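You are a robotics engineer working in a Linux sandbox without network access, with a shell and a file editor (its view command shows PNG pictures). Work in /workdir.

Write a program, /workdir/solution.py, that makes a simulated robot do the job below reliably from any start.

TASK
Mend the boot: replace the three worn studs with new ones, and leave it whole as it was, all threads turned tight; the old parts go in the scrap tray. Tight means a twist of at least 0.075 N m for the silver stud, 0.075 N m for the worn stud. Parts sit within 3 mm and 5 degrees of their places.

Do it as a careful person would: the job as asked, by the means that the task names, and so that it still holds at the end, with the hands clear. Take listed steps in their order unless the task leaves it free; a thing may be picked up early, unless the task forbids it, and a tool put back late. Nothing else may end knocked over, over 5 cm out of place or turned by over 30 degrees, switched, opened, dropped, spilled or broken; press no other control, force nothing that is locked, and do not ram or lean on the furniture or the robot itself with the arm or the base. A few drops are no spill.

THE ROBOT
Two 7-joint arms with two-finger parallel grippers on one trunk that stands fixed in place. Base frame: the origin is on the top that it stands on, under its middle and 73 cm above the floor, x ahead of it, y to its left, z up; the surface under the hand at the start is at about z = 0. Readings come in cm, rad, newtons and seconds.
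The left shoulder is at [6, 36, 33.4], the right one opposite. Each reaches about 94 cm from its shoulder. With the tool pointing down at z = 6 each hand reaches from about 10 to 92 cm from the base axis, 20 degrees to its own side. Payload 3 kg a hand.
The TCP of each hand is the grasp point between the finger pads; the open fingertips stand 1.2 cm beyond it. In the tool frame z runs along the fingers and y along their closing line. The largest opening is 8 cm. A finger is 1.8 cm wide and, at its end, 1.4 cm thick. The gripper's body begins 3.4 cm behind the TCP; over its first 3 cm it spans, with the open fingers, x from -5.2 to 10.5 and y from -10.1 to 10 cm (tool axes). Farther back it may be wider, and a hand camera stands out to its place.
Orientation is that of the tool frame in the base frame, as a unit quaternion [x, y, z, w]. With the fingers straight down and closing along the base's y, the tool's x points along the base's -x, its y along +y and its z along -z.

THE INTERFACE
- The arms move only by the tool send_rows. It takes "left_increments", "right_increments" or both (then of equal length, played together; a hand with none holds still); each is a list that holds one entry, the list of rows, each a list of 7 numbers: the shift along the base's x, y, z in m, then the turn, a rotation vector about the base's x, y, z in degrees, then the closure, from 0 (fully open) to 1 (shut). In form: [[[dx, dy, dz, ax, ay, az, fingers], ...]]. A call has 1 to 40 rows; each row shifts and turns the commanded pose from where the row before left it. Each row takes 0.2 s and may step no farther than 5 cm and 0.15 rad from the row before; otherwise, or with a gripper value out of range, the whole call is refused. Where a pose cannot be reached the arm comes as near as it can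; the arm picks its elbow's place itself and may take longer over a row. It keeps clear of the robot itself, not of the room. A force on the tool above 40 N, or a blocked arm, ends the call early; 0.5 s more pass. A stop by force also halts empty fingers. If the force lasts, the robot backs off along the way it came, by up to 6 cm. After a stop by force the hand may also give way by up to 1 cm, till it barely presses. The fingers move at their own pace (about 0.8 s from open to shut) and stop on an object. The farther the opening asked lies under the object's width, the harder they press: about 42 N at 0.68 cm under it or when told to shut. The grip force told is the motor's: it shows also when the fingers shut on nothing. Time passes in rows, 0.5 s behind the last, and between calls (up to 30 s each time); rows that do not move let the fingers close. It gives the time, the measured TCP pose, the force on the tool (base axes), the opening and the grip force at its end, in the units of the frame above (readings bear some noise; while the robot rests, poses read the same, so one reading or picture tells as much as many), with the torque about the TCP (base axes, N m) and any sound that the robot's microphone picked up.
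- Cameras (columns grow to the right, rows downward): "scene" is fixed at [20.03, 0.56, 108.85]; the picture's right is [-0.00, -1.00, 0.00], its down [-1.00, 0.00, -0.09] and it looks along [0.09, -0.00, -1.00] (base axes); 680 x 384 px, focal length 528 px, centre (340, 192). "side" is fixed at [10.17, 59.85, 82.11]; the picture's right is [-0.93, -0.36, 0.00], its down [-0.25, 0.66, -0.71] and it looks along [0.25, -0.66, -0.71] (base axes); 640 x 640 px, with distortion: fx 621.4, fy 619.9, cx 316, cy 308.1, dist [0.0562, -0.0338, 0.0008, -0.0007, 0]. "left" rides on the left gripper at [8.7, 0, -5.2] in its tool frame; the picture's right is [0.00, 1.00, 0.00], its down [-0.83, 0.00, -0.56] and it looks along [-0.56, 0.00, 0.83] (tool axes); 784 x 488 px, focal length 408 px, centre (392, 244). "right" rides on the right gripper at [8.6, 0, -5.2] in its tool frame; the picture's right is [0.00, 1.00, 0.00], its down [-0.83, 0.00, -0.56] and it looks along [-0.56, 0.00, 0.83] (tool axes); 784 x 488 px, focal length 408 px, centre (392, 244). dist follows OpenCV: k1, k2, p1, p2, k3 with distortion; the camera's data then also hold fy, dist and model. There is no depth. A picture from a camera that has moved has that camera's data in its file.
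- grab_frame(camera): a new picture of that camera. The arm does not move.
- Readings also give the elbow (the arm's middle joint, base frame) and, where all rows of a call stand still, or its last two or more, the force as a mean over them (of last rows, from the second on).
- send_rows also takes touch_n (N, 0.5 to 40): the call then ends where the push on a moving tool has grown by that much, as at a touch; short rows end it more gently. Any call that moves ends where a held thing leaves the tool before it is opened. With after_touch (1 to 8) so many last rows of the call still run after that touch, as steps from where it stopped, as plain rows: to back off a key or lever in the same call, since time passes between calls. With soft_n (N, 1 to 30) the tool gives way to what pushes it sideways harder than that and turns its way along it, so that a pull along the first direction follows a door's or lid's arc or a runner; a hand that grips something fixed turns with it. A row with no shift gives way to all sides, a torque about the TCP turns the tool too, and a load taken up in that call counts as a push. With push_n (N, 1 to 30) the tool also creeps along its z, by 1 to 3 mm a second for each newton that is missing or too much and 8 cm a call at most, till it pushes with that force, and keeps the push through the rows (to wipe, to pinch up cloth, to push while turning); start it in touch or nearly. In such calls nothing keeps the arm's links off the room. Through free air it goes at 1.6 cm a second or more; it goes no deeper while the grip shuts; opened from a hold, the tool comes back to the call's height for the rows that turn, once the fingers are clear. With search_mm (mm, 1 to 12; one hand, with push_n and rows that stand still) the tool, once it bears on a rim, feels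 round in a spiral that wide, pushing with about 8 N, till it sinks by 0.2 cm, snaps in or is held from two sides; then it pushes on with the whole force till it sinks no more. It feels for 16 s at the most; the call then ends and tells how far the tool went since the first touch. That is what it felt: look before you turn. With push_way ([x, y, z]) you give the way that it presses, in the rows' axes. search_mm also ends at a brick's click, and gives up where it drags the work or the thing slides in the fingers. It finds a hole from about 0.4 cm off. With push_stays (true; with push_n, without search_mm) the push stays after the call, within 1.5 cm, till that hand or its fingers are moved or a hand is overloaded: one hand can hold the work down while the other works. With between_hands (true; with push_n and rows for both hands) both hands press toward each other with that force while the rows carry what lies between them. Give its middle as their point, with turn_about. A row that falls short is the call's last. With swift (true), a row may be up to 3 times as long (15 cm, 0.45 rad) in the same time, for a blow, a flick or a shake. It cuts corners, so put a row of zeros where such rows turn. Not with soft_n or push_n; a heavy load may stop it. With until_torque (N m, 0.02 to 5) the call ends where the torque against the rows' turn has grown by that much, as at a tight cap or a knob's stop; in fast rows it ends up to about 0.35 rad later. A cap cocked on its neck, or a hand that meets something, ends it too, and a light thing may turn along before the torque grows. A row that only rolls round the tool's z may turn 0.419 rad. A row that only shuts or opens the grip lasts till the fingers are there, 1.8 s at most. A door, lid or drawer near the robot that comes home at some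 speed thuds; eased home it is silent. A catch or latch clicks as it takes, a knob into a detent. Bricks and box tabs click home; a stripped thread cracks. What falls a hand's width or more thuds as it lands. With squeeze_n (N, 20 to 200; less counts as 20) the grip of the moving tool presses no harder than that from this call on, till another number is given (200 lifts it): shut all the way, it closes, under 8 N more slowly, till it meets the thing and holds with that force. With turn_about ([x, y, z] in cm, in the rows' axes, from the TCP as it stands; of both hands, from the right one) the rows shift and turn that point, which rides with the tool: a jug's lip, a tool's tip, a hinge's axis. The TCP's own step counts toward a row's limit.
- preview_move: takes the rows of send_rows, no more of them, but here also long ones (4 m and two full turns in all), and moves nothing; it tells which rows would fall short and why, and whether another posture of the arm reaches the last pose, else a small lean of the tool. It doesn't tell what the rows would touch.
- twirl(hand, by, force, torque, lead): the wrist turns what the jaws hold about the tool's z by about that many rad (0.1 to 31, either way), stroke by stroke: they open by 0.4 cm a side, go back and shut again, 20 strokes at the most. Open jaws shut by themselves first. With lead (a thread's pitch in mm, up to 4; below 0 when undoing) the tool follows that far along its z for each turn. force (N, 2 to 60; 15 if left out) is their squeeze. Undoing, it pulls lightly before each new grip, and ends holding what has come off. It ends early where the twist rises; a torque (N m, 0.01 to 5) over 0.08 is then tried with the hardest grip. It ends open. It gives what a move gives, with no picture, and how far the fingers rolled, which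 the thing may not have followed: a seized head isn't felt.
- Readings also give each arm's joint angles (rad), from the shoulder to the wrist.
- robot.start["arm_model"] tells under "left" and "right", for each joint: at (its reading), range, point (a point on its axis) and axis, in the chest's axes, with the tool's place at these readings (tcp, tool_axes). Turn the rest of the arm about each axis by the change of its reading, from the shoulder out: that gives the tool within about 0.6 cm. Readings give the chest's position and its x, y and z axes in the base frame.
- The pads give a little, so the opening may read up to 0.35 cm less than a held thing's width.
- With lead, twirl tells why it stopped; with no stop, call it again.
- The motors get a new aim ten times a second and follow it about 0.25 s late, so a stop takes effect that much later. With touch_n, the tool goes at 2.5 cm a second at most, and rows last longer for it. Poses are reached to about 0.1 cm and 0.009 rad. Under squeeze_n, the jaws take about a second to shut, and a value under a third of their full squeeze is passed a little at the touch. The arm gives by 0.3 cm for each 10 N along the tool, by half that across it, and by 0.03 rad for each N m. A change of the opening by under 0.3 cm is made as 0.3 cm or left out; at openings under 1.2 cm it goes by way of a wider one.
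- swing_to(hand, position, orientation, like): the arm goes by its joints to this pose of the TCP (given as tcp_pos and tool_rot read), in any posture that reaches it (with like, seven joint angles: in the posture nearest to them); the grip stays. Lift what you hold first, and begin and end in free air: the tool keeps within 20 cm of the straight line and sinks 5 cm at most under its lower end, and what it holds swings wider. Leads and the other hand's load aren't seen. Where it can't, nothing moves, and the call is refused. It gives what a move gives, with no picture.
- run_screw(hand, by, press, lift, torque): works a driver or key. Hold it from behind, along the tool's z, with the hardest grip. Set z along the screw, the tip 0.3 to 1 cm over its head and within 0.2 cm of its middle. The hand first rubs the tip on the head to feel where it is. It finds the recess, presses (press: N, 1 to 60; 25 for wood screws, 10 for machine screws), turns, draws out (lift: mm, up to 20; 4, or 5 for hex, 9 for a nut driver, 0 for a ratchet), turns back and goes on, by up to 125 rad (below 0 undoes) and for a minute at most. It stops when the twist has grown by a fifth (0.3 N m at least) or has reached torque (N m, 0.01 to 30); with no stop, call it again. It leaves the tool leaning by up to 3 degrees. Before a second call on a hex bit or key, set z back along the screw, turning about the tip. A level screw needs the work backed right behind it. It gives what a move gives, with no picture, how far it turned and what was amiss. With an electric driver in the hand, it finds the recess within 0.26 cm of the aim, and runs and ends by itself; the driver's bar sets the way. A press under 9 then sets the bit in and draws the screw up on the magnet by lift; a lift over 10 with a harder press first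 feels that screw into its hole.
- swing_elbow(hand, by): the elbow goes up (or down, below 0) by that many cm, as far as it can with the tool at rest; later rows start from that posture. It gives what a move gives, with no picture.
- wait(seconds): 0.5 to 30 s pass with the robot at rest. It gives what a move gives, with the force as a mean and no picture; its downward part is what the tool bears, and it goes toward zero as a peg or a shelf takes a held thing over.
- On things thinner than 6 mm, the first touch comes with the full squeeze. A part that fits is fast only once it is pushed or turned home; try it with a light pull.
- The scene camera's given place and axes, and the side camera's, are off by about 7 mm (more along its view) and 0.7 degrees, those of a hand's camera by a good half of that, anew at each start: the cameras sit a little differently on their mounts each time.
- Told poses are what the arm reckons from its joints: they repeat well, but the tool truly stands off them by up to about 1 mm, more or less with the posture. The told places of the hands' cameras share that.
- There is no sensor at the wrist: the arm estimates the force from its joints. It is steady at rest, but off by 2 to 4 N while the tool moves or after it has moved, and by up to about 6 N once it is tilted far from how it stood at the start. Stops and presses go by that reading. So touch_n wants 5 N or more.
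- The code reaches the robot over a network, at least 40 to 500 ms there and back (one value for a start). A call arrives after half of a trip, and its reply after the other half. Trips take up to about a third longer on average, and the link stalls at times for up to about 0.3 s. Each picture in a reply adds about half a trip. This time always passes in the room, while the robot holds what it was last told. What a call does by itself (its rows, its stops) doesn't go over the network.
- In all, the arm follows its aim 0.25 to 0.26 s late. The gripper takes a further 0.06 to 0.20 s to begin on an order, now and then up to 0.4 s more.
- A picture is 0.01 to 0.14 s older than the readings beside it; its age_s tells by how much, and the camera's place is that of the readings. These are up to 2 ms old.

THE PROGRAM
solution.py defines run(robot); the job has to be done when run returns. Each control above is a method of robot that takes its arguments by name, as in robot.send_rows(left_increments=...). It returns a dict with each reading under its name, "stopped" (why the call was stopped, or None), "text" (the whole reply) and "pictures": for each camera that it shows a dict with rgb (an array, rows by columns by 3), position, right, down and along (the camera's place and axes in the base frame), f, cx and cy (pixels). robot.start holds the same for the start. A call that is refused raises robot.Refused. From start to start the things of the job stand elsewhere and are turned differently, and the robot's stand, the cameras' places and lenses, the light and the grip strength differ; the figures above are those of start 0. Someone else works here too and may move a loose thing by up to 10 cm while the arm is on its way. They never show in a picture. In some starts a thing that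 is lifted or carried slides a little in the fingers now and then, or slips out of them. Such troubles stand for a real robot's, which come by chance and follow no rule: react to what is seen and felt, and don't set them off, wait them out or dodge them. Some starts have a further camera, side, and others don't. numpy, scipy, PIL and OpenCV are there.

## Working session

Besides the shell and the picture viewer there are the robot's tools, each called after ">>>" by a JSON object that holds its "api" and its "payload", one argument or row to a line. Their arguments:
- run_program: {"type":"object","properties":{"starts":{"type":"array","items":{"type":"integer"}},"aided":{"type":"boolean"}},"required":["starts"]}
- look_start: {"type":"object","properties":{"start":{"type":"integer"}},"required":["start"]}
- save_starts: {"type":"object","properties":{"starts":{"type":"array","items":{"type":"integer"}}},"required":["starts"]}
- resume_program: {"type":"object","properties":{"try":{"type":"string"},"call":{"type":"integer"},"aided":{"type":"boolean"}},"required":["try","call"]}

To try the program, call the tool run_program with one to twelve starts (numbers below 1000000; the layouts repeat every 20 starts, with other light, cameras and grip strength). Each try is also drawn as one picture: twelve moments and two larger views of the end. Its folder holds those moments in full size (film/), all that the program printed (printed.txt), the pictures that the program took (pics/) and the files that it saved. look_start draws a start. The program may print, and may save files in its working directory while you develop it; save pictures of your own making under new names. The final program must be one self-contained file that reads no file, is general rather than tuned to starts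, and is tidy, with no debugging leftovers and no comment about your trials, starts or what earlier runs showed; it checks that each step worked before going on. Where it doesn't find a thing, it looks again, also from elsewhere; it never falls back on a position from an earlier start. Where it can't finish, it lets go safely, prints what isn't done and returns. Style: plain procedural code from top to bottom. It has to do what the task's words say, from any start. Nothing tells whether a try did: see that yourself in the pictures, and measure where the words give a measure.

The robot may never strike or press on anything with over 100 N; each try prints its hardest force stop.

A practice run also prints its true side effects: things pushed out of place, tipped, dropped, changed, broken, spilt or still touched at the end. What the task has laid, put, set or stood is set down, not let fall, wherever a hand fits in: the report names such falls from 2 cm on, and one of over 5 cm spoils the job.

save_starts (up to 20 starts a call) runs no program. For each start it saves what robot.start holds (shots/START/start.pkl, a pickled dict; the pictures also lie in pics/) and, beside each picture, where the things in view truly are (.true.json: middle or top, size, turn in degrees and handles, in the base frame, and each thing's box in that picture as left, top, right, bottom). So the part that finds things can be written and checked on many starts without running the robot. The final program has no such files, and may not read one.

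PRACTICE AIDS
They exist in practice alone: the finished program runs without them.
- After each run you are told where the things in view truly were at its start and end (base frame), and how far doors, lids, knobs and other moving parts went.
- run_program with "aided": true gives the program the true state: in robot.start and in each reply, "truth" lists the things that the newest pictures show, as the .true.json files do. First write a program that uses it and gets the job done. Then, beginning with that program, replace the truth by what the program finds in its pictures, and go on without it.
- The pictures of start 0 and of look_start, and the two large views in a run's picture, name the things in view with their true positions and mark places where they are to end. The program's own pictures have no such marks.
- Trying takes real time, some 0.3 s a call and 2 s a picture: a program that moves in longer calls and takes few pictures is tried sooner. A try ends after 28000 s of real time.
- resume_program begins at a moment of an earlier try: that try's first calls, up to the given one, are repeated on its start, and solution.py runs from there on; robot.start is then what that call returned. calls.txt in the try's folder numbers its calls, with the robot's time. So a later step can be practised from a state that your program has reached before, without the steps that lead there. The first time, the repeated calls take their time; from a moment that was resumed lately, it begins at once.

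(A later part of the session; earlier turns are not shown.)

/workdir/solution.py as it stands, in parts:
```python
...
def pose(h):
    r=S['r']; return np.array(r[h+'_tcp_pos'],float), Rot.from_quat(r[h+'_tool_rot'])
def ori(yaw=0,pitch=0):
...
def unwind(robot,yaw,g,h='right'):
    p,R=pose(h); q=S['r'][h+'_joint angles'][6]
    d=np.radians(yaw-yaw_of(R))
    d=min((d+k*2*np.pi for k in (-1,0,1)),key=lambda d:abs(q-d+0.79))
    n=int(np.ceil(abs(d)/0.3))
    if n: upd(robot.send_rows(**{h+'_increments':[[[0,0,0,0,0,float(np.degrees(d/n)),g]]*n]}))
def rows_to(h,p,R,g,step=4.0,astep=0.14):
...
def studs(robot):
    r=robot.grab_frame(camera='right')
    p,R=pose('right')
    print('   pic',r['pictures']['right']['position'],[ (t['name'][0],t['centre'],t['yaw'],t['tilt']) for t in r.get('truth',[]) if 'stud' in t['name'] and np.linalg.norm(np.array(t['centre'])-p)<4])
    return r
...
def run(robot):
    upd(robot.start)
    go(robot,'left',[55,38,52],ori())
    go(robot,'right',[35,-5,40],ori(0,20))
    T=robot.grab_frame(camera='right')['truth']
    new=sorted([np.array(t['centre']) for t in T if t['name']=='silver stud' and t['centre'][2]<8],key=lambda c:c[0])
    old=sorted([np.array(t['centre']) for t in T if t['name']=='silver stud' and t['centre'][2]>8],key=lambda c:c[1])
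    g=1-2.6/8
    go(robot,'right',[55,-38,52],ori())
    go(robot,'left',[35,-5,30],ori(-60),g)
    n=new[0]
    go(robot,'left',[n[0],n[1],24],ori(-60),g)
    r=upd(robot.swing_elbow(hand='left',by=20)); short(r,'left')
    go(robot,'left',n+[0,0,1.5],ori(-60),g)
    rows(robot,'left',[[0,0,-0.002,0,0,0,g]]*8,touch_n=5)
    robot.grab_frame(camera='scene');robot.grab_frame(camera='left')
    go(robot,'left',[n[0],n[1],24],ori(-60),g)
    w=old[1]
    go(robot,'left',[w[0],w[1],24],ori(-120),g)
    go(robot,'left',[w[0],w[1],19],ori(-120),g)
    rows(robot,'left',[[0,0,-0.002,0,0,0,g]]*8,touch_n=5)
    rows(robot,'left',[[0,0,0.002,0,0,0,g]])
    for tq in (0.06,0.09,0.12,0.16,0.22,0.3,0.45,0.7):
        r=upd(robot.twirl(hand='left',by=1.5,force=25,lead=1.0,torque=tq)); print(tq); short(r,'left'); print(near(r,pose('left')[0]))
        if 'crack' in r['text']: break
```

```bash
cd /workdir; cat > main.py <<'E'
"""Replaces the worn studs of a football boot with new ones.

One hand unscrews the worn studs and sets them into the scrap tray. The other then takes
the new studs from their rack and screws them in. All seeing is done with the hand cameras.
Lengths are in cm and angles in degrees, unless a comment says otherwise.
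"""
import cv2
import numpy as np
from scipy.optimize import least_squares, minimize
from scipy.spatial.transform import Rotation

# The parts. A stud's place is the middle of the underside of its hexagon.
STUDS_TO_REPLACE = 3
HEX_RADIUS, HEX_HEIGHT, SHANK = 0.924, 0.8, 0.6
CONES = {'new': ((0.61, 1.70), (0.52, 1.80)), 'worn': ((0.70, 1.08), (0.62, 1.18))}
SOCKET_RADII = (0.56, 0.27)
THREAD_PITCH = 0.1
TORQUE = 0.12           # N m
LOW = 2.4               # first guess at the height of small things on the table

# The robot.
SIDE = {'left': 1, 'right': -1}
DOWN = Rotation.from_quat([0, 1, 0, 0])
UP = np.array([0.0, 0.0, 1.0])
FINGERTIP = 1.25        # from the TCP to the end of the fingers
TIP_GAP = 0.2           # left under the fingertips when they hold a stud
OPENING = 2.8           # takes a stud and clears its neighbours
HOVER = 5.3             # height of the TCP over a thing for a close look
FINGER_ROW = 340        # the fingers fill the hand's picture from this row on
LOOKOUTS = ((35, 0, 40), (35, -18, 40), (35, 18, 40), (45, -8, 42), (45, 8, 42))

state = {}


class GiveUp(Exception):
    """The job cannot be finished."""


# ---------------------------------------------------------------- moving

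def command(name, **arguments):
    state['now'] = getattr(state['robot'], name)(**arguments)
    return state['now']


def position(hand):
    return np.array(state['now'][hand + '_tcp_pos'], float)


def rotation(hand):
    return Rotation.from_quat(state['now'][hand + '_tool_rot'])


def holding(hand):
    return state['closure'][hand] == 1 and state['now'][hand + '_width'] > 0.3


def wrap(angle, period=360):
    return (angle + period / 2) % period - period / 2


def orientation(yaw, pitch=0):
    return Rotation.from_euler('ZY', [yaw, pitch], degrees=True) * DOWN


def middle_yaw(hand, point):
    """The yaw that puts the wrist in the middle of its range at this point."""
    heading = np.degrees(np.arctan2(point[1] - 36 * SIDE[hand], point[0] - 6))
    return heading - 45 * SIDE[hand]


def yaw_and_pitch(hand):
    """The tool's angles, with the yaw counted as the wrist is wound."""
    yaw, pitch, _ = (rotation(hand) * DOWN.inv()).as_euler('ZYX', degrees=True)
    wrist = np.degrees(state['now'][hand + '_joint angles'][6])
    rough = middle_yaw(hand, position(hand)) + SIDE[hand] * (wrist + 45)
    return rough + wrap(yaw - rough), pitch


def send(hand, steps, **options):
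    """Plays steps of (shift, turn) with the grip kept. Tells whether they were stopped."""
    rows = [[*(np.asarray(shift, float) / 100).tolist(), *np.asarray(turn, float).tolist(),
             state['closure'][hand]] for shift, turn in steps]
    for first in range(0, len(rows), 40):
        increments = {hand + '_increments': [rows[first:first + 40]]}
        if command('send_rows', **increments, **options)['stopped']:
            return True
    return False


def set_opening(hand, width):
    state['closure'][hand] = 1 - width / 8
    send(hand, [(np.zeros(3), np.zeros(3))] * 2)


def move(hand, target, yaw=None, pitch=None, step=3.0, **options):
    """Moves in a straight line. Tells whether the hand got there."""
    target = np.asarray(target, float)
    if yaw is None:
        yaw, pitch = yaw_and_pitch(hand)
    goal = np.array([yaw, pitch or 0.0])
    for _ in range(3):
        way, start = target - position(hand), np.array(yaw_and_pitch(hand))
        count = int(max(np.linalg.norm(way) / step, np.linalg.norm(goal - start) / 7)) + 1
        poses = [rotation(hand)] + [orientation(*a) for a in np.linspace(start, goal, count + 1)[1:]]
        turns = [np.degrees((after * before.inv()).as_rotvec()) for before, after in zip(poses, poses[1:])]
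        if send(hand, [(way / count, turn) for turn in turns], **options):
            return False
        miss = np.linalg.norm(target - position(hand))
        twist = np.degrees((poses[-1] * rotation(hand).inv()).magnitude())
        if miss < 0.09 and twist < 0.8:
            break
    return miss < 0.3 and twist < 2


def travel_height():
    return state['sole_z'] + 7.5


def rise(hand):
    x, y, z = position(hand)
    for _ in range(2):
        if z < travel_height() - 1 and move(hand, (x, y, travel_height())):
            break


def travel(hand, target, yaw, pitch=0):
    """Goes up clear of the boot and then across, to a point at the travel height or higher."""
    rise(hand)
    return move(hand, target, yaw, pitch, step=4.0) or move(hand, target, yaw, pitch, step=4.0)


def feel_down(hand, depth):
    """Sinks slowly till the hand touches something. Tells whether it did."""
    return send(hand, [(-0.1 * UP, np.zeros(3))] * int(depth / 0.1), touch_n=6)


def park(hand):
    travel(hand, (55, 38 * SIDE[hand], 52), 0)


def roomy_yaw(hand, point, choices):
    """The yaw among the choices that suits the wrist and keeps a low hand off the boot."""
    body = [(x, y) for x in (-5.2, 5.2) for y in np.linspace(-10.1, 10.1, 9)]
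    outline = np.array(body + [(0, -10.1), (0, 10.1), (11.5, -3.5), (11.5, 3.5), (8, -3.5), (8, 3.5)])
    middle = middle_yaw(hand, point)

    def merit(yaw):
        corners = point[:2] + outline @ orientation(yaw).as_matrix()[:2, :2].T
        room = min(-inside(state['sole'], corner) for corner in corners)
        return min(room, 3) - abs(yaw - middle) / 100

    wound = [middle + wrap(yaw - middle) for yaw in choices]
    return max((yaw for yaw in wound if abs(yaw - middle) < 130), key=merit)


# ---------------------------------------------------------------- camera geometry

def snap(hand):
    picture = dict(state['robot'].grab_frame(camera=hand)['pictures'][hand], hand=hand)
    picture['rgb'] = np.ascontiguousarray(picture['rgb'], np.uint8)
    return picture


def camera(picture, mount=None):
    """The camera's place and axes, corrected for how it sits on its mount."""
    mount = state['mount'][picture['hand']] if mount is None else mount
    axes = np.array([picture['right'], picture['down'], picture['along']], float).T
    return picture['position'] + axes @ mount[:3], axes @ Rotation.from_rotvec(mount[3:]).as_matrix()


def project(picture, points, mount=None):
    eye, axes = camera(picture, mount)
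    local = (np.asarray(points) - eye) @ axes
    return local[..., :2] / local[..., 2:] * picture['f'] + [picture['cx'], picture['cy']]


def on_level(eye, point, z):
    """Where the line of sight from the eye through the point meets the height z."""
    return eye + (point - eye) * (z - eye[2]) / (point[..., 2:] - eye[2])


def unproject(picture, pixels, z):
    eye, axes = camera(picture)
    flat = (np.asarray(pixels, float) - [picture['cx'], picture['cy']]) / picture['f']
    return on_level(eye, eye + flat @ axes[:, :2].T + axes[:, 2], z)


def crossing(sightings):
    """The point nearest to the lines of sight, and how far the farthest of them misses it."""
    rays = [(seen['at'] - seen['eye']) / np.linalg.norm(seen['at'] - seen['eye']) for seen in sightings]
    across = [np.eye(3) - np.outer(ray, ray) for ray in rays]
    point = np.linalg.solve(sum(across), sum(a @ seen['eye'] for a, seen in zip(across, sightings)))
    return point, max(np.linalg.norm(a @ (point - seen['eye'])) for a, seen in zip(across, sightings))


def inside(outline, point):
    """How deep a point lies within an outline; negative outside."""
    return cv2.pointPolygonTest(outline, (float(point[0]), float(point[1])), True)


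# ---------------------------------------------------------------- finding things by colour

def colours(picture):
    if 'colours' not in picture:
        rgb = cv2.GaussianBlur(picture['rgb'].astype(np.float32), (0, 0), 1.0) + 2
        r, g, b = np.moveaxis(rgb, 2, 0)
        red = g < 0.6 * r
        picture['colours'] = {
            'blue': (b > 1.3 * r) & (b > 1.12 * g),
            'red': red & (b > 0.62 * g),
            'yellow': ~red & (b < 0.53 * g),
            'brown': ~red & (b < 0.63 * r),
            'silver': (b > 0.66 * r) & (b < 1.3 * r) & (g > 110),
        }
    return picture['colours']


def patches(picture, mask, z):
    """The patches of a mask as they would lie at the height z, the largest first."""
    mask = cv2.morphologyEx(mask[:FINGER_ROW].astype(np.uint8), cv2.MORPH_OPEN, np.ones((3, 3), np.uint8))
    found = []
    for contour in cv2.findContours(mask, cv2.RETR_EXTERNAL, cv2.CHAIN_APPROX_NONE)[0]:
        pixels = contour[:, 0]
        outline = unproject(picture, pixels, z)[:, :2].astype(np.float32)
        moments = cv2.moments(outline)
        if moments['m00'] > 0.05:
            found.append({
                'area': moments['m00'], 'outline': outline, 'contour': contour, 'eye': camera(picture)[0],
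                'at': np.array([moments['m10'] / moments['m00'], moments['m01'] / moments['m00'], z]),
                'whole': pixels.min() > 0 and (pixels.max(0) < np.array(mask.shape[::-1]) - 1).all()})
    return sorted(found, key=lambda patch: -patch['area'])


def region(picture, contour):
    return cv2.fillPoly(np.zeros(picture['rgb'].shape[:2], np.uint8), [contour], 1) > 0


def disc(picture, point, radius):
    """A round stencil as wide as this radius shows at the point."""
    size = 2 * int(radius * pixels_per_cm(picture, point)) + 1
    return cv2.getStructuringElement(cv2.MORPH_ELLIPSE, (size, size))


def pixels_per_cm(picture, point):
    eye, axes = camera(picture)
    return picture['f'] / ((point - eye) @ axes[:, 2])


def sole_in(picture, z):
    found = patches(picture, colours(picture)['blue'], z)
    return found[0] if found and found[0]['whole'] and len(found[0]['contour']) > 200 else None


def tray_in(picture):
    for patch in patches(picture, colours(picture)['yellow'], LOW):
        sides = cv2.minAreaRect(patch['outline'])[1]
        if patch['whole'] and 100 < patch['area'] < 220 and patch['area'] > 0.85 * sides[0] * sides[1]:
            return patch
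    return None


def board_region(picture):
    """The part of the picture that the red board takes up, with all that stands on it."""
    pieces = [patch['contour'] for patch in patches(picture, colours(picture)['red'], LOW) if patch['area'] > 40]
    return region(picture, cv2.convexHull(np.vstack(pieces))) if pieces else np.zeros_like(colours(picture)['red'])


def rack_in(picture):
    tones = colours(picture)
    for patch in patches(picture, board_region(picture) & tones['brown'] & ~tones['yellow'], LOW):
        narrow, long = sorted(cv2.minAreaRect(patch['outline'])[1])
        if patch['whole'] and 2.2 < narrow < 6 and 12 < long < 22:
            return patch
    return None


# ---------------------------------------------------------------- finding things by their edges

def ring(radius, z, count=24):
    angles = np.arange(count) * 2 * np.pi / count
    return np.column_stack([radius * np.cos(angles), radius * np.sin(angles), np.full(count, z)])


def model_edges(picture, kind, place, axes):
    """The edges that a stud or socket in this pose would show, as pairs of pixels."""
    if kind == 'socket':
        rims = [project(picture, place + ring(radius, 0)) for radius in SOCKET_RADII]
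        return np.concatenate([np.stack([rim, np.roll(rim, 1, 0)], 1) for rim in rims])
    shape = np.vstack([ring(HEX_RADIUS, 0, 6), ring(HEX_RADIUS, HEX_HEIGHT, 6)]
                      + [ring(radius, z) for radius, z in CONES[kind]]) @ axes.T
    pixels = project(picture, place + shape)
    hull = cv2.convexHull(pixels.astype(np.float32))[:, 0]
    edges = list(zip(hull, np.roll(hull, 1, 0)))
    flats = (shape[:6] + np.roll(shape[:6], 1, 0)) / 2
    facing = np.sum((camera(picture)[0] - place - flats) * flats, 1) > 0
    for i in np.flatnonzero(facing):
        edges.append((pixels[6 + i], pixels[6 + (i - 1) % 6]))
        if facing[(i + 1) % 6]:
            edges.append((pixels[i], pixels[6 + i]))
    return np.array(edges, float)


def edge_match(picture, edges, shifts=np.zeros((1, 2))):
    """How well the picture bears these edges out, from 0 to 1, for each shift in pixels."""
    if 'slopes' not in picture:
        light = cv2.GaussianBlur(np.log(picture['rgb'].astype(np.float32) + 20), (0, 0), 1.0)
        picture['slopes'] = cv2.Sobel(light, cv2.CV_32F, 1, 0) / 8, cv2.Sobel(light, cv2.CV_32F, 0, 1) / 8
    spans = edges[:, 1] - edges[:, 0]
    lengths = np.linalg.norm(spans, axis=1) + 1e-6
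    counts = np.ceil(lengths / 2).astype(int)
    edge = np.repeat(np.arange(len(edges)), counts)
    along = (np.arange(len(edge)) - np.repeat(np.cumsum(counts) - counts, counts) + 0.5) / counts[edge]
    points = (edges[edge, 0] + along[:, None] * spans[edge] + shifts[:, None]).astype(np.float32)
    slope_x, slope_y = (cv2.remap(slope, points, None, cv2.INTER_LINEAR) for slope in picture['slopes'])
    ways = (spans / lengths[:, None])[edge].astype(np.float32)
    contrast = np.linalg.norm(slope_x * ways[:, 1:] - slope_y * ways[:, :1], axis=2)
    return np.average(contrast / (contrast + 0.08), axis=1, weights=(lengths / counts)[edge])


def upright(turn):
    return Rotation.from_euler('z', turn, degrees=True).as_matrix()


def share(picture, colour, place, radius):
    """The share of a level disc that shows in this colour."""
    pixels = project(picture, place + np.vstack([ring(radius, 0), ring(radius * 0.7, 0)])).astype(np.float32)
    return cv2.remap(colours(picture)[colour].astype(np.float32), pixels[None], None, cv2.INTER_NEAREST).mean()


def sight(picture, kind, guess, reach):
    """Fits an upright stud or a socket near the guess, at its height. None if none is there."""
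    z, centre = guess[2], project(picture, guess)
    if not (20 < centre[0] < picture['rgb'].shape[1] - 20 and 20 < centre[1] < FINGER_ROW - 10):
        return None
    span = np.arange(0, reach * pixels_per_cm(picture, guess) + 1, 2.0)
    shifts = np.stack(np.meshgrid(*[np.union1d(-span, span)] * 2), -1).reshape(-1, 2)
    turns = [0] if kind == 'socket' else np.arange(0, 60, 10)
    scores = np.array([edge_match(picture, model_edges(picture, kind, guess, upright(turn)), shifts)
                       for turn in turns])
    best_turn, best_shift = np.unravel_index(scores.argmax(), scores.shape)
    first = np.array([*unproject(picture, centre + shifts[best_shift], z)[:2], turns[best_turn]])

    def misfit(pose):
        return -edge_match(picture, model_edges(picture, kind, np.array([*pose[:2], z]), upright(pose[2])))[0]

    simplex = first + np.vstack([np.zeros(3), np.diag([0.05, 0.05, 5])])
    fit = minimize(misfit, first, method='Nelder-Mead',
                   options={'initial_simplex': simplex, 'xatol': 0.05, 'fatol': 1e-4})
    place = np.array([*fit.x[:2], z])
    top = 0 if kind == 'socket' else CONES[kind][-1][1]
    colour = 'silver' if kind == 'new' else 'brown'
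    if -fit.fun < 0.42 or share(picture, colour, place + top * UP, 0.45) < 0.4:
        return None
    return {'kind': kind, 'at': place, 'turn': fit.x[2], 'score': -fit.fun, 'eye': camera(picture)[0]}


def sight_held(hand, picture):
    """Fits the new stud between the fingers: its line of sight and its tilt, in tool axes."""
    tcp, axes = position(hand), rotation(hand).as_matrix()
    depth = state['tips'][hand] + TIP_GAP

    def match(pose):
        lean = Rotation.from_euler('y', 180 + pose[2], degrees=True).as_matrix()
        place = tcp + axes @ [pose[0], pose[1], depth]
        return edge_match(picture, model_edges(picture, 'new', place, axes @ lean))[0]

    first = np.array(max(((x, 0, tilt) for x in np.arange(-0.8, 0.9, 0.1) for tilt in range(-12, 13, 6)), key=match))
    simplex = first + np.vstack([np.zeros(3), np.diag([0.05, 0.05, 3])])
    fit = minimize(lambda pose: -match(pose), first, method='Nelder-Mead',
                   options={'initial_simplex': simplex, 'xatol': 0.05, 'fatol': 1e-4})
    return {'at': np.array([*fit.x[:2], depth]), 'tilt': fit.x[2], 'score': -fit.fun,
            'eye': (camera(picture)[0] - tcp) @ axes}


def things_on_sole(picture, sole):
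    """The studs and empty sockets that show on the sole."""
    z, tones = sole['at'][2], colours(picture)
    whole = cv2.morphologyEx(region(picture, sole['contour']).astype(np.uint8), cv2.MORPH_CLOSE,
                             disc(picture, sole['at'], 1.5)) > 0
    things = []
    for patch in patches(picture, whole & ~tones['blue'], z):
        if not 0.3 < patch['area'] < 6:
            continue
        if tones['brown'][region(picture, patch['contour'])].mean() < 0.4:
            kind, middle = 'new', 1.3
        else:
            kind, middle = ('worn', 0.6) if patch['area'] > 1.6 else ('socket', 0)
        thing = sight(picture, kind, on_level(patch['eye'], patch['at'], z + middle) - middle * UP, 0.6)
        if thing and all(np.linalg.norm(thing['at'] - other['at']) > 1.5 for other in things):
            things.append(thing)
    return things


def studs_in_rack(picture, rack):
    top = CONES['new'][-1][1]
    near = cv2.dilate(region(picture, cv2.convexHull(rack['contour'])).astype(np.uint8), disc(picture, rack['at'], 0.5))
    spots = patches(picture, (near > 0) & colours(picture)['silver'], LOW + top)
    studs = [sight(picture, 'new', spot['at'] - top * UP, 0.7) for spot in spots if 0.25 < spot['area'] < 4]
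    return [stud for stud in studs if stud]


# ---------------------------------------------------------------- looking round

def look_around(hand, near):
    """Yields pictures of the table from above, beginning over the point given."""
    for place in [(*near[:2], LOOKOUTS[0][2]), *LOOKOUTS]:
        travel(hand, place, 0, 20)
        yield snap(hand)


def measure_sole_height(hand):
    for picture in look_around(hand, LOOKOUTS[0]):
        if not sole_in(picture, LOW):
            continue
        move(hand, position(hand) + [0, -6 * SIDE[hand], 0], 0, 20)
        soles = [sole_in(view, LOW) for view in (picture, snap(hand))]
        if all(soles):
            middle, miss = crossing(soles)
            if miss < 0.5 and LOW < middle[2] < 28:
                state['sole_z'], state['boot'] = middle[2], middle
                return
    raise GiveUp('the boot was not found')


def survey_boot(hand):
    """Finds the sole anew and gives what is on it."""
    for picture in look_around(hand, state['boot']):
        sole = sole_in(picture, state['sole_z'])
        if sole and 130 < sole['area'] < 320:
            state['sole'], state['boot'] = cv2.convexHull(sole['outline']), sole['at']
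            things = things_on_sole(picture, sole)
            if len(things) >= 2 * STUDS_TO_REPLACE:
                return things
    raise GiveUp('the studs and sockets of the boot were not all found')


def search(hand, name, finder):
    """Finds the tray or the rack from high above."""
    for picture in look_around(hand, state.get(name, state['boot'])):
        found = finder(picture)
        if found:
            state[name] = found['at']
            return
    raise GiveUp(f'the {name} was not found')


def look_down_on(hand, name, finder):
    """Brings the hand over the tray or the rack and gives a picture with the find in it."""
    for _ in range(3):
        yaw = roomy_yaw(hand, state[name], range(0, 360, 15))
        travel(hand, [*state[name][:2], travel_height()] + 3 * orientation(yaw).as_matrix()[:, 0], yaw)
        picture = snap(hand)
        found = finder(picture)
        if found:
            state[name] = found['at']
            return picture, found
        search(hand, name, finder)
    raise GiveUp(f'the {name} cannot be made out from close by')


def calibrate(hand):
    """Learns how the hand's camera sits, and the sole's height, from views of the boot from all round."""
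    for _ in range(3):
        things = survey_boot(hand)
        centre = min((thing['at'] for thing in things), key=lambda at: np.linalg.norm(at - state['boot']))
        middle, sightings = middle_yaw(hand, centre), []
        for turn, pitch, height in ((0, 25, 8), (-90, 0, 7), (0, 0, 7), (90, 0, 7), (45, 20, 12)):
            travel(hand, centre - height * orientation(middle + turn, pitch).as_matrix()[:, 2], middle + turn, pitch)
            picture = snap(hand)
            for number, thing in enumerate(things):
                seen = sight(picture, thing['kind'], thing['at'], 1.3)
                if seen:
                    sightings.append((picture, number, project(picture, seen['at'])))

        def errors(values):
            mount, places = values[:6], values[7:].reshape(-1, 2)
            misses = [project(view, [*places[number], values[6]], mount) - pixel for view, number, pixel in sightings]
            return np.concatenate([*misses, mount[:3] / 0.4, mount[3:] / 0.007])

        first = np.concatenate([state['mount'][hand], [state['sole_z']], *(thing['at'][:2] for thing in things)])
        fit = least_squares(errors, first, loss='soft_l1', x_scale='jac')
        good = np.linalg.norm(fit.fun[:-6].reshape(-1, 2), axis=1) < 3
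        if good.sum() >= 12 and good.mean() > 0.8:
            state['mount'][hand], state['sole_z'] = fit.x[:6], fit.x[6]
            return
    raise GiveUp(f'the {hand} camera could not be calibrated')


def look_closely(hand, kind, guess, yaw, reach=1.0):
    if not move(hand, guess + HOVER * UP, yaw, touch_n=None if guess[2] > state['sole_z'] - 1 else 10):
        return None
    return sight(snap(hand), kind, guess, reach)


# ---------------------------------------------------------------- handling studs

def flats_yaw(stud, near):
    """The yaw nearest to the one given that puts the fingers on two flats of the stud."""
    return near + wrap(stud['turn'] - near, 60)


def straddle(hand, stud, yaw):
    """Lowers the open fingers round a standing stud till they touch what it stands on."""
    level = stud['at'] + state['tips'][hand] * UP
    if not (move(hand, level + 3 * UP, yaw) and move(hand, level + 0.7 * UP, yaw, touch_n=10)):
        return False
    return feel_down(hand, 1.5) and abs(position(hand)[2] - level[2]) < 0.55


def grip(hand):
    """Shuts the fingers. Tells whether they hold a stud by its hexagon."""
    set_opening(hand, 0)
    return 1.3 < state['now'][hand + '_width'] < 1.9


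def let_go(hand):
    set_opening(hand, OPENING)
    rise(hand)


def unscrew(hand, stud):
    """Takes a worn stud off the boot. Tells whether the hand holds it."""
    set_opening(hand, OPENING)
    middle = middle_yaw(hand, stud['at'])
    travel(hand, [*stud['at'][:2], travel_height()], middle)
    stud = look_closely(hand, 'worn', stud['at'], middle)
    if not stud or not straddle(hand, stud, flats_yaw(stud, middle)):
        return False
    move(hand, [*stud['at'][:2], position(hand)[2] + TIP_GAP], flats_yaw(stud, middle))
    if grip(hand):
        for _ in range(5):
            reply = command('twirl', hand=hand, by=-17, force=30, lead=-10 * THREAD_PITCH)
            if 'come off' in (reply['stopped'] or ''):
                send(hand, [(0.2 * UP, np.zeros(3))] * 5, touch_n=12)
                if not state['now']['stopped']:
                    return holding(hand)
    let_go(hand)
    return False


def free_spot(picture, tray, yaw):
    """The place in the tray where the fingers have the most room."""
    floor = region(picture, tray['contour'])
    others = [patch for patch in patches(picture, floor & ~colours(picture)['yellow'], LOW) if 0.8 < patch['area'] < 12]
    finger = 1.8 * orientation(yaw).as_matrix()[:2, 1]

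    def room(spot):
        points = (spot - finger, spot, spot + finger)
        return min([inside(tray['outline'], point) - 0.8 for point in points]
                   + [-inside(other['outline'], point) for other in others for point in points])

    grid = np.arange(-4.5, 4.6, 0.5)
    return np.array([*max((tray['at'][:2] + (x, y) for x in grid for y in grid), key=room), LOW])


def scrap(hand):
    """Sets the stud in the hand down in the tray."""
    for _ in range(4):
        picture, tray = look_down_on(hand, 'tray', tray_in)
        if not holding(hand):
            return
        yaw = roomy_yaw(hand, tray['at'], range(0, 360, 15))
        spot = free_spot(picture, tray, yaw)
        move(hand, [*spot[:2], travel_height()], yaw)
        command('swing_elbow', hand=hand, by=20)
        if (move(hand, spot + 7 * UP, yaw, touch_n=10) and share(snap(hand), 'yellow', spot - 0.8 * UP, 1.6) > 0.8
                and move(hand, spot + 2.5 * UP, yaw, touch_n=10) and feel_down(hand, 3)):
            set_opening(hand, 2.2)
            rise(hand)
            return
    raise GiveUp('a worn stud could not be set down in the tray')


def take_new_stud(hand):
    """Picks a stud from the rack. Tells whether the hand holds it."""
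    set_opening(hand, OPENING)
    studs = studs_in_rack(*look_down_on(hand, 'rack', rack_in))
    if not studs:
        return False
    afar = min(studs, key=lambda stud: stud['at'][0])
    yaw = roomy_yaw(hand, afar['at'], afar['turn'] + np.arange(0, 360, 60))
    move(hand, [*afar['at'][:2], travel_height()], yaw)
    command('swing_elbow', hand=hand, by=20)
    stud = look_closely(hand, 'new', afar['at'], yaw)
    if not stud:
        return False
    yaw = flats_yaw(stud, yaw)
    stud['at'] = on_level(stud['eye'], stud['at'], crossing([afar, stud])[0][2])
    if not straddle(hand, stud, yaw):
        return False
    place = on_level(stud['eye'], stud['at'], position(hand)[2] - state['tips'][hand])
    move(hand, place + (state['tips'][hand] + TIP_GAP) * UP, yaw)
    if grip(hand) and not send(hand, [(0.2 * UP, np.zeros(3))] * 6, touch_n=12):
        return True
    let_go(hand)
    return False


def start_thread(hand, socket):
    """Sets the stud in the hand on a socket and turns it till the thread takes. Gives its place."""
    yaw = middle_yaw(hand, socket['at']) + 60
    travel(hand, [*socket['at'][:2], travel_height()], yaw)
    for _ in range(4):
        if not holding(hand) or not move(hand, socket['at'] + HOVER * UP, yaw):
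            return None
        picture = snap(hand)
        socket, held = sight(picture, 'socket', socket['at'], 1.0), sight_held(hand, picture)
        if not socket:
            return None
        tip = held['at'] * [0, 0, 1] + SHANK * UP
        for _ in range(2):
            move(hand, socket['at'] - orientation(yaw).apply(tip) + 0.7 * UP, yaw, touch_n=10)
            touched = feel_down(hand, 1.5)
            depth = position(hand)[2] - socket['at'][2]
            tip = on_level(held['eye'], held['at'], depth - SHANK) + SHANK * UP
            if np.linalg.norm((position(hand) + rotation(hand).apply(tip) - socket['at'])[:2]) < 0.15:
                break
        if touched and holding(hand):
            send(hand, [(np.zeros(3), -6 * UP)] * 20, push_n=5, turn_about=rotation(hand).apply(tip).tolist())
            if send(hand, [(0.05 * UP, np.zeros(3))] * 8, touch_n=5) and holding(hand):
                set_opening(hand, OPENING)
                return socket['at'] + (SHANK - 0.05) * UP
        move(hand, position(hand) + 2 * UP)
    return None


def measure_stud(hand, guess):
    """Finds a new stud on the boot, and its height, from two sides."""
    middle = middle_yaw(hand, guess)
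    side = 1 if yaw_and_pitch(hand)[0] > middle else -1
    move(hand, [*position(hand)[:2], max(position(hand)[2], guess[2] + HOVER)])
    views = [look_closely(hand, 'new', guess, middle + turn * side) for turn in (70, -70)]
    if not all(views):
        return None
    place, miss = crossing(views)
    return dict(views[1], at=place) if miss < 0.15 else None


def tighten(hand, place):
    """Screws a started stud home. Tells whether it is seated and stands the torque."""
    stops = 0
    for _ in range(7):
        stud = measure_stud(hand, place)
        if not stud:
            return False
        place = stud['at']
        gap = max(place[2] - state['sole_z'], 0)
        level = np.array([*place[:2], state['sole_z'] + gap + state['tips'][hand] + TIP_GAP])
        yaw = flats_yaw(stud, middle_yaw(hand, place))
        if not (move(hand, level + 2.5 * UP, yaw) and move(hand, level, yaw, touch_n=10) and grip(hand)):
            let_go(hand)
            continue
        turn = min(17, 2 * np.pi * gap / THREAD_PITCH + 6)
        reply = command('twirl', hand=hand, by=turn, force=25, torque=TORQUE, lead=10 * THREAD_PITCH)
        set_opening(hand, OPENING)
        stops = stops + 1 if 'torque' in (reply['stopped'] or '') else 0
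        if stops > 1 and gap < 0.12 and abs(reply['fingers rolled']) < 0.5:
            return True
    return False


# ---------------------------------------------------------------- the job

def of_kind(things, kind):
    """The things of one kind, from the left to the right."""
    return sorted((thing for thing in things if thing['kind'] == kind), key=lambda thing: -thing['at'][1])


def remove_worn_studs(hand):
    for _ in range(4 * STUDS_TO_REPLACE):
        worn = of_kind(survey_boot(hand), 'worn')
        if not worn:
            return
        if unscrew(hand, worn[0]):
            scrap(hand)
    raise GiveUp('not all worn studs came off')


def fit_new_studs(hand):
    for _ in range(4 * STUDS_TO_REPLACE):
        sockets = of_kind(survey_boot(hand), 'socket')
        if not sockets:
            return
        if holding(hand) or take_new_stud(hand):
            place = start_thread(hand, sockets[0])
            if place is not None and not tighten(hand, place):
                raise GiveUp('a new stud is not tight')
    raise GiveUp('not all sockets have a new stud')


def run(robot):
    state.update(robot=robot, now=robot.start, sole_z=28.0, closure={hand: 0.0 for hand in SIDE},
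                 mount={hand: np.zeros(6) for hand in SIDE}, tips={hand: FINGERTIP for hand in SIDE})
    try:
        park('left')
        measure_sole_height('right')
        calibrate('right')
        search('right', 'tray', tray_in)
        remove_worn_studs('right')
        park('right')
        calibrate('left')
        search('left', 'rack', rack_in)
        fit_new_studs('left')
        park('left')
    except (GiveUp, robot.Refused) as reason:
        print('Not done:', reason)
E
cat > dev.py <<'E'


# ================================================================ development logging
import time as _time, traceback as _tb, sys as _sys
np.set_printoptions(suppress=True, precision=2, linewidth=200)
_last = {'truth': None}


def _fmt(v):
    if isinstance(v, dict):
        return '{' + ' '.join(f'{k}={_fmt(x)}' for k, x in v.items() if k in ('kind', 'at', 'turn', 'score', 'area', 'tilt', 'axis')) + '}'
    if isinstance(v, (list, tuple)):
        return '[' + ' '.join(_fmt(x) for x in v) + ']'
    if isinstance(v, (float, np.floating)):
        return f'{v:.2f}'
    if callable(v):
        return v.__name__
    return str(v)


_logf = open('log.txt', 'w', buffering=1)
def _log(*a):
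    print(f"{state['now']['clock']:7.1f} #{_last.get('n', 0)}", *a, file=_logf)


class _Robot:
    def __init__(self, r):
        self._r = r; self.start = r.start; self.Refused = r.Refused
    def __getattr__(self, name):
        def f(**k):
            _last['n'] = _last.get('n', 0) + 1
            r = getattr(self._r, name)(**k)
            if name == 'grab_frame':
                _log('PIC', k['camera'])
            else:
                h = k.get('hand') or ('left' if 'left_increments' in k else 'right')
                o = {a: b for a, b in k.items() if 'incr' not in a and a != 'hand' and b is not None}
                snd = [l for l in r['text'].split('\n') if any(w in l for w in ('sound', 'heard', 'thud', 'crack', 'click', 'reach'))]
                n = len(k[h + '_increments'][0]) if name == 'send_rows' else ''
                print(f"{r['clock']:7.1f} #{_last['n']}", '   .', name[:5], h[0], n, _fmt(list(o.items())) if o else '', r[h + '_tcp_pos'], 'F', r[h + '_wrist_force'], 'w', r[h + '_width'], 'q', np.round(r[h + '_joint angles'], 1), r.get('fingers rolled', ''), (r['stopped'] or '')[:90], snd or '', file=_logf)
            if r.get('truth'):
                t = [(x['name'][:6], x.get('centre', x.get('top')), x.get('tilt'), x.get('yaw')) for x in r['truth'] if 'leaflet' not in x['name']]
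                new = [x for x in t if not any(x[0] == y[0] and np.linalg.norm(np.subtract(x[1], y[1])) < 0.15 for y in (_last['truth'] or []))]
                if new:
                    _log('      TRUTH', new)
                _last['truth'] = t
            return r
        return f


def _trace(name):
    f = globals()[name]
    def g(*a, **k):
        args = [x for x in a if not (isinstance(x, dict) and 'rgb' in x)]
        if name in _BIG:
            _log('>>', name, _fmt(args))
        r = f(*a, **k)
        _log('<<' if name in _BIG else '  =', name, '' if name in _BIG else _fmt(args), '->', _fmt(r))
        if name == 'calibrate':
            _log('mount', state['mount'][a[0]][:3], np.degrees(state['mount'][a[0]][3:]), 'sole', state['sole_z'])
        return r
    g.__name__ = name
    globals()[name] = g


_BIG = ('unscrew', 'scrap', 'take_new_stud', 'start_thread', 'tighten', 'calibrate', 'measure_sole_height', 'pick_up', 'recover', 'stand_up')
for _n in _BIG + ('survey_boot', 'look_closely', 'sight_held', 'measure_stud', 'tray_in', 'rack_in', 'studs_in_rack', 'free_spot', 'straddle', 'crossing', 'strays_in'):
    if _n in globals():
        _trace(_n)
_run = run


def run(robot):
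    try:
        globals().get('dev_run', _run)(_Robot(robot))
    except Exception:
        _tb.print_exc(file=_logf); print('EXC', _tb.format_exc()[-300:])
    print('end', state['now']['clock'], 'cpu', round(_time.process_time()))
E
cat > mk.sh <<'E'
#!/bin/bash
cat main.py dev.py "$@" > solution.py
E
chmod +x mk.sh
cat > tmp/t1.py <<'E'
import sys; sys.path.insert(0,'/workdir')
import main as M, pickle, numpy as np, time
np.set_printoptions(suppress=True,precision=2,linewidth=200)
M.state.update(mount={h:np.zeros(6) for h in M.SIDE})
for s in (2,5,7,8,10,11):
    d=pickle.load(open(f'/workdir/runs/007_start{s}/data.pkl','rb'))
    p=dict(d[0]['pic'],hand='right'); t=time.time()
    so=M.sole_in(p,16.7); print(s,'sole',so and (so['area'],so['at']))
    for th in M.things_on_sole(p,so): print('   ',th['kind'],th['at'],round(th['turn']),round(th['score'],2))
    for f in (M.tray_in,M.rack_in):
        r=f(p); print('  ',f.__name__,r and (r['area'],r['at']))
    p=dict(d[9]['pic'],hand='left'); r=M.rack_in(p); print('  rack high',r and (r['area'],r['at']))
    if r:
        for th in M.studs_in_rack(p,r): print('   ',th['kind'],th['at'],round(th['turn']),round(th['score'],2))
    print(time.time()-t)
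E
python3 tmp/t1.py
```

```text
2 sole (196.16871805487625, array([34.41, -0.79, 16.7 ]))
    worn [36.5   9.48 16.7 ] -2 0.75
    worn [37.25 -8.98 16.7 ] 0 0.71
    worn [31.44 -3.16 16.7 ] 0 0.74
    new [32.16 -9.01 16.7 ] -1 0.6
    new [37.47 -3.1  16.7 ] 9 0.62
    new [32.14  9.46 16.7 ] 13 0.61
   tray_in (148.68534149054904, array([31.56, 25.47,  2.4 ]))
   rack_in (79.7891278582756, array([ 32.48, -23.73,   2.4 ]))
  rack high (68.34503629647406, array([ 32.78, -24.14,   2.4 ]))
    new [ 26.75 -23.99   2.4 ] 8 0.52
    new [ 32.88 -24.09   2.4 ] 59 0.54
    new [ 38.9  -24.11   2.4 ] -3 0.51
0.598189115524292
5 sole (197.63222181271414, array([34.63, -6.37, 16.7 ]))
    worn [ 37.55 -14.67  16.7 ] -1 0.68
    worn [36.72  3.94 16.7 ] 5 0.72
    worn [31.64 -8.8  16.7 ] -1 0.72
    new [ 32.37 -14.64  16.7 ] 3 0.59
    new [32.34  3.91 16.7 ] 3 0.6
    new [38.23 -8.81 16.7 ] 3 0.59
   tray_in (156.2775984652062, array([32.14, 19.44,  2.4 ]))
   rack_in (67.04793533820884, array([ 33.04, -29.34,   2.4 ]))
  rack high (65.68996874657932, array([ 33.17, -28.81,   2.4 ]))
    new [ 27.23 -28.8    2.4 ] -1 0.61
    new [ 39.16 -28.73   2.4 ] -1 0.5
    new [ 33.21 -28.75   2.4 ] -3 0.58
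0.49953126907348633
7 sole (185.43365438872104, array([34.39, -5.69, 16.7 ]))
    worn [ 37.26 -13.69  16.7 ] -3 0.67
    worn [36.35  4.27 16.7 ] 4 0.71
    worn [31.52 -8.1  16.7 ] 4 0.71
    new [ 32.28 -13.75  16.7 ] 2 0.59
    new [32.16  4.24 16.7 ] -2 0.6
   tray_in (154.6940363058502, array([31.67, 19.66,  2.4 ]))
   rack_in (64.05276295203839, array([ 33.  , -28.08,   2.4 ]))
  rack high (64.03495052140897, array([ 32.76, -28.97,   2.4 ]))
    new [ 26.92 -28.89   2.4 ] 4 0.61
    new [ 32.83 -28.89   2.4 ] -2 0.57
    new [ 38.6  -28.86   2.4 ] 42 0.51
0.38531947135925293
8 sole (205.95924108187864, array([34.59, -5.72, 16.7 ]))
    worn [ 37.5  -14.18  16.7 ] -3 0.71
    worn [36.74  4.73 16.7 ] 2 0.74
    worn [31.54 -8.21 16.7 ] -3 0.74
    new [ 32.27 -14.16  16.7 ] 2 0.6
    new [32.32  4.71 16.7 ] 0 0.64
    new [38.21 -8.21 16.7 ] 0 0.6
   tray_in (163.1171992663103, array([31.95, 20.57,  2.4 ]))
   rack_in (70.98952616899624, array([ 32.81, -28.79,   2.4 ]))
  rack high (69.81736862180878, array([ 33.13, -28.47,   2.4 ]))
    new [ 27.21 -28.45   2.4 ] -3 0.55
    new [ 33.23 -28.41   2.4 ] -1 0.55
    new [ 39.17 -28.38   2.4 ] 55 0.47
0.5045199394226074
10 sole (196.66412774470473, array([34.69,  3.99, 16.7 ]))
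    worn [36.81 14.38 16.7 ] -1 0.72
    worn [31.7   1.55 16.7 ] 4 0.69
    worn [37.6  -4.24 16.7 ] -1 0.67
    new [32.43 -4.29 16.7 ] -2 0.61
    new [37.69  1.63 16.7 ] -1 0.57
   tray_in None
   rack_in (69.9691629756162, array([ 33.31, -19.18,   2.4 ]))
  rack high (72.64521762636286, array([ 33.42, -18.85,   2.4 ]))
    new [ 27.38 -18.81   2.4 ] 1 0.58
    new [ 33.53 -18.77   2.4 ] 59 0.51
    new [ 39.61 -18.77   2.4 ] -3 0.47
0.39584851264953613
11 sole (191.2522984900014, array([ 34.13, -10.46,  16.7 ]))
    worn [ 37.   -18.61  16.7 ] 55 0.64
    worn [ 31.18 -12.87  16.7 ] 4 0.67
    worn [36.19 -0.38 16.7 ] 3 0.69
    new [31.95 -0.37 16.7 ] 1 0.63
    new [ 37.61 -12.96  16.7 ] 41 0.58
    new [ 31.91 -18.64  16.7 ] 1 0.55
   tray_in (155.74155733270254, array([31.66, 15.04,  2.4 ]))
   rack_in (63.01307393328716, array([ 32.24, -33.13,   2.4 ]))
  rack high None
0.2861354351043701
```

```bash
cd /workdir; cat > tmp/t2.py <<'E'
import sys; sys.path.insert(0,'/workdir')
import main as M, pickle, numpy as np, time, cv2
M.state.update(mount={h:np.zeros(6) for h in M.SIDE})
def paint(p):
    c=M.colours(p); o=np.zeros_like(p['rgb'])
    for k,v in (('red',(0,0,200)),('blue',(255,80,0)),('brown',(30,90,140)),('yellow',(0,255,255)),('silver',(255,255,255))): o[c[k]]=v
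    return o
if __name__=='__main__':
  rows=[]
  for s in (5,7,10,11):
    d=pickle.load(open(f'/workdir/runs/007_start{s}/data.pkl','rb'))
    p=dict(d[0]['pic'],hand='right')
    rows.append(np.hstack([p['rgb'][40:340,:,::-1],paint(p)[40:340]]))
  cv2.imwrite('/workdir/tmp/a.png',np.vstack(rows))
E
python3 tmp/t2.py
```

```text
(no output)
```

View /workdir/tmp/a.png

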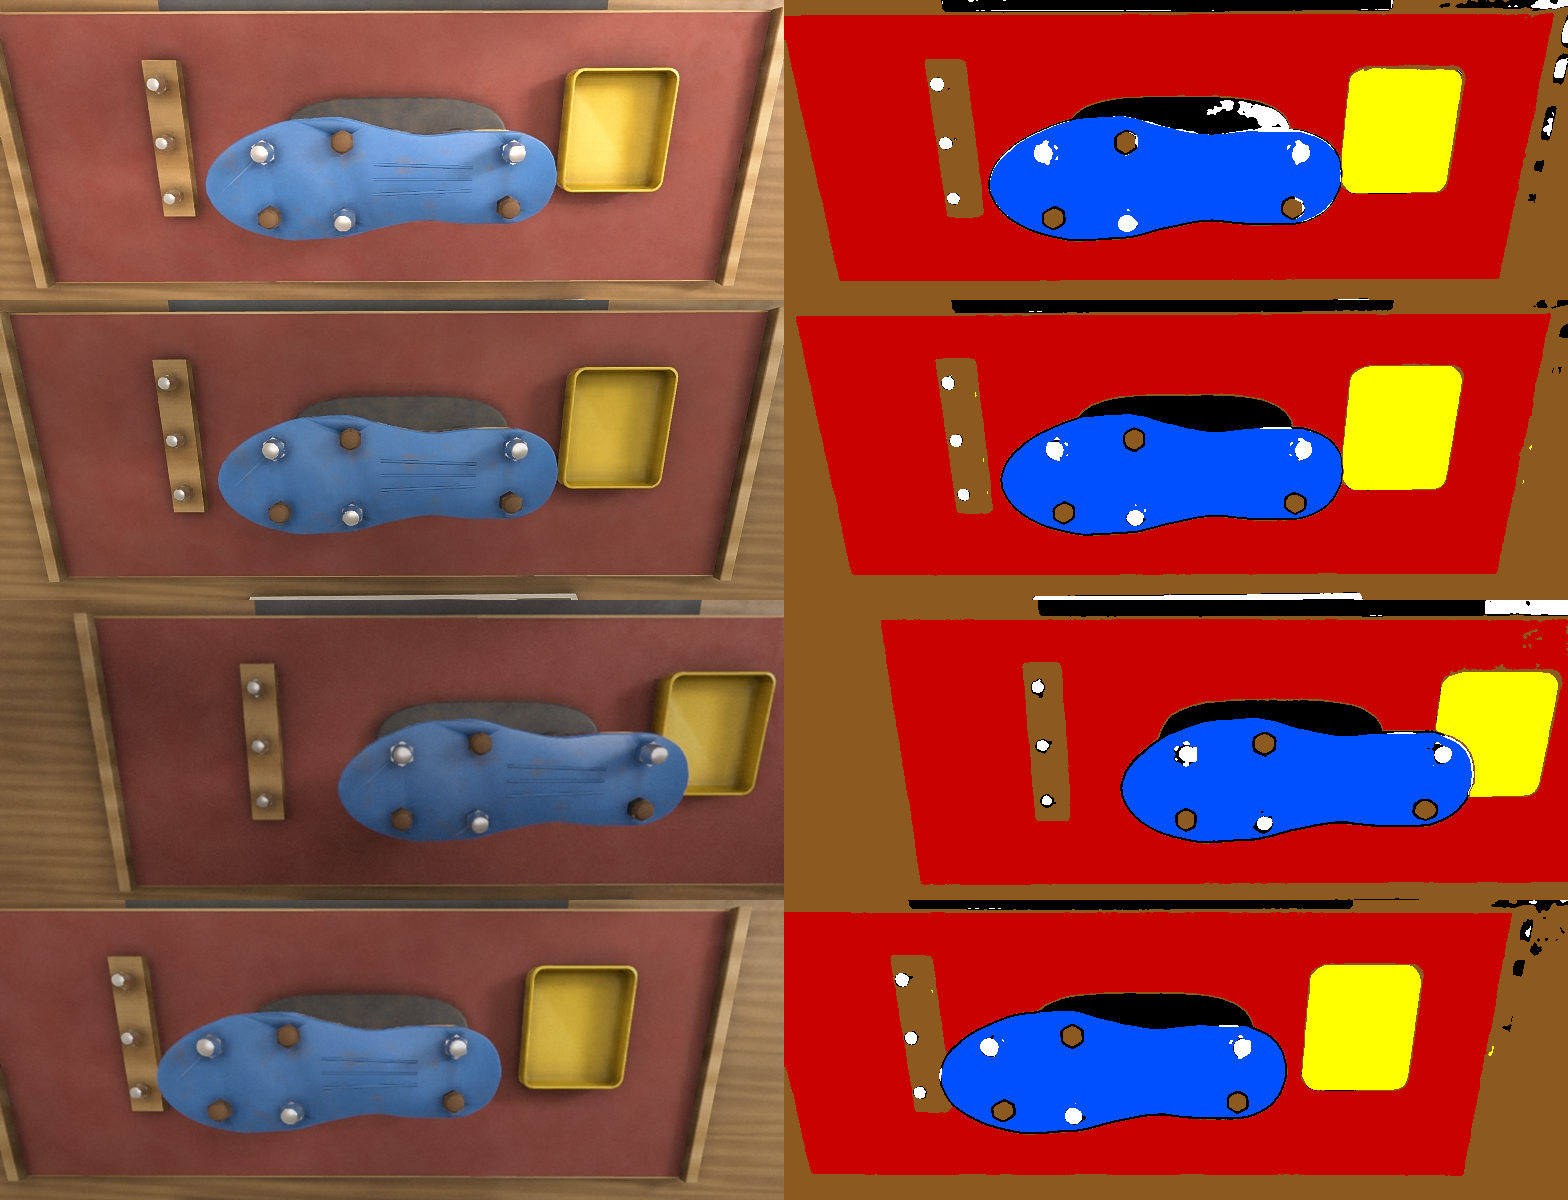

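```bash
cd /workdir; python3 - <<'E'
s=open('main.py').read()
s=s.replace('''def share(picture, colour, place, radius):
    """The share of a level disc that shows in this colour."""
    pixels = project(picture, place + np.vstack([ring(radius, 0), ring(radius * 0.7, 0)])).astype(np.float32)
    return cv2.remap(colours(picture)[colour].astype(np.float32), pixels[None], None, cv2.INTER_NEAREST).mean()
''','''def share(picture, colour, place, radius, shifts=np.zeros((1, 2))):
    """The share of a level disc that shows in this colour, for each shift in pixels."""
    pixels = project(picture, place + np.vstack([ring(radius, 0), ring(radius * 0.7, 0)])) + shifts[:, None]
    mask = colours(picture)[colour].astype(np.float32)
    return cv2.remap(mask, pixels.astype(np.float32), None, cv2.INTER_NEAREST).mean(1)
''')
s=s.replace('''    turns = [0] if kind == 'socket' else np.arange(0, 60, 10)
    scores = np.array([edge_match(picture, model_edges(picture, kind, guess, upright(turn)), shifts)
                       for turn in turns])
''','''    turns = [0] if kind == 'socket' else np.arange(0, 60, 10)
    top = 0 * UP if kind == 'socket' else CONES[kind][-1][1] * UP
    colour = 'silver' if kind == 'new' else 'brown'
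    scores = 0.3 * share(picture, colour, guess + top, 0.5, shifts) + np.array(
        [edge_match(picture, model_edges(picture, kind, guess, upright(turn)), shifts) for turn in turns])
''')
s=s.replace('''    top = 0 if kind == 'socket' else CONES[kind][-1][1]
    colour = 'silver' if kind == 'new' else 'brown'
    if -fit.fun < 0.42 or share(picture, colour, place + top * UP, 0.45) < 0.4:''','''    if -fit.fun < 0.42 or share(picture, colour, place + top, 0.5)[0] < 0.4:''')
s=s.replace("spot - 0.8 * UP, 1.6) > 0.8","spot - 0.8 * UP, 1.6)[0] > 0.8")
s=s.replace("z + middle) - middle * UP, 0.6)","z + middle) - middle * UP, 0.4)")
s=s.replace("kind, middle = 'new', 1.3","kind, middle = 'new', 1.5")
open('main.py','w').write(s)
E
python3 tmp/t1.py | grep -v worn; ./mk.sh
```

```text
2 sole (196.16871805487625, array([34.41, -0.79, 16.7 ]))
    new [32.16 -9.01 16.7 ] -1 0.6
    new [37.36 -3.18 16.7 ] -2 0.61
    new [32.14  9.44 16.7 ] 13 0.61
   tray_in (148.68534149054904, array([31.56, 25.47,  2.4 ]))
   rack_in (79.7891278582756, array([ 32.48, -23.73,   2.4 ]))
  rack high (68.34503629647406, array([ 32.78, -24.14,   2.4 ]))
    new [ 26.75 -23.99   2.4 ] 8 0.52
    new [ 32.88 -24.09   2.4 ] 59 0.54
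    new [ 38.9  -24.11   2.4 ] -3 0.51
0.5973498821258545
5 sole (197.63222181271414, array([34.63, -6.37, 16.7 ]))
    new [ 32.37 -14.64  16.7 ] 63 0.59
    new [32.34  3.91 16.7 ] 3 0.6
    new [37.65 -8.79 16.7 ] -1 0.59
   tray_in (156.2775984652062, array([32.14, 19.44,  2.4 ]))
   rack_in (67.04793533820884, array([ 33.04, -29.34,   2.4 ]))
  rack high (65.68996874657932, array([ 33.17, -28.81,   2.4 ]))
    new [ 27.23 -28.8    2.4 ] -1 0.61
    new [ 39.16 -28.73   2.4 ] -1 0.5
    new [ 33.21 -28.75   2.4 ] -3 0.58
0.4554250240325928
7 sole (185.43365438872104, array([34.39, -5.69, 16.7 ]))
    new [ 32.29 -13.74  16.7 ] -3 0.59
    new [32.16  4.22 16.7 ] -1 0.6
    new [37.29 -8.05 16.7 ] 0 0.59
   tray_in (154.6940363058502, array([31.67, 19.66,  2.4 ]))
   rack_in (64.05276295203839, array([ 33.  , -28.08,   2.4 ]))
  rack high (64.03495052140897, array([ 32.76, -28.97,   2.4 ]))
    new [ 26.92 -28.89   2.4 ] 4 0.61
    new [ 32.82 -28.89   2.4 ] 59 0.57
    new [ 38.6  -28.86   2.4 ] 42 0.51
0.40748000144958496
8 sole (205.95924108187864, array([34.59, -5.72, 16.7 ]))
    new [ 32.26 -14.15  16.7 ] 56 0.6
    new [32.32  4.71 16.7 ] 0 0.64
    new [37.6  -8.21 16.7 ] 3 0.6
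   tray_in (163.1171992663103, array([31.95, 20.57,  2.4 ]))
   rack_in (70.98952616899624, array([ 32.81, -28.79,   2.4 ]))
  rack high (69.81736862180878, array([ 33.13, -28.47,   2.4 ]))
    new [ 27.21 -28.45   2.4 ] -3 0.55
    new [ 33.23 -28.41   2.4 ] -1 0.55
    new [ 39.17 -28.38   2.4 ] 55 0.47
0.41134142875671387
10 sole (196.66412774470473, array([34.69,  3.99, 16.7 ]))
    new [32.43 -4.3  16.7 ] -2 0.61
    new [32.38 14.31 16.7 ] 11 0.55
    new [37.69  1.63 16.7 ] -1 0.57
   tray_in None
   rack_in (69.9691629756162, array([ 33.31, -19.18,   2.4 ]))
  rack high (72.64521762636286, array([ 33.42, -18.85,   2.4 ]))
    new [ 27.38 -18.81   2.4 ] 1 0.58
    new [ 33.53 -18.77   2.4 ] 59 0.51
    new [ 39.61 -18.77   2.4 ] -3 0.47
0.39510655403137207
11 sole (191.2522984900014, array([ 34.13, -10.46,  16.7 ]))
    new [31.95 -0.37 16.7 ] 1 0.63
    new [ 37.09 -12.88  16.7 ] -3 0.56
    new [ 31.91 -18.64  16.7 ] 1 0.55
   tray_in (155.74155733270254, array([31.66, 15.04,  2.4 ]))
   rack_in (63.01307393328716, array([ 32.24, -33.13,   2.4 ]))
  rack high None
0.2566232681274414
```

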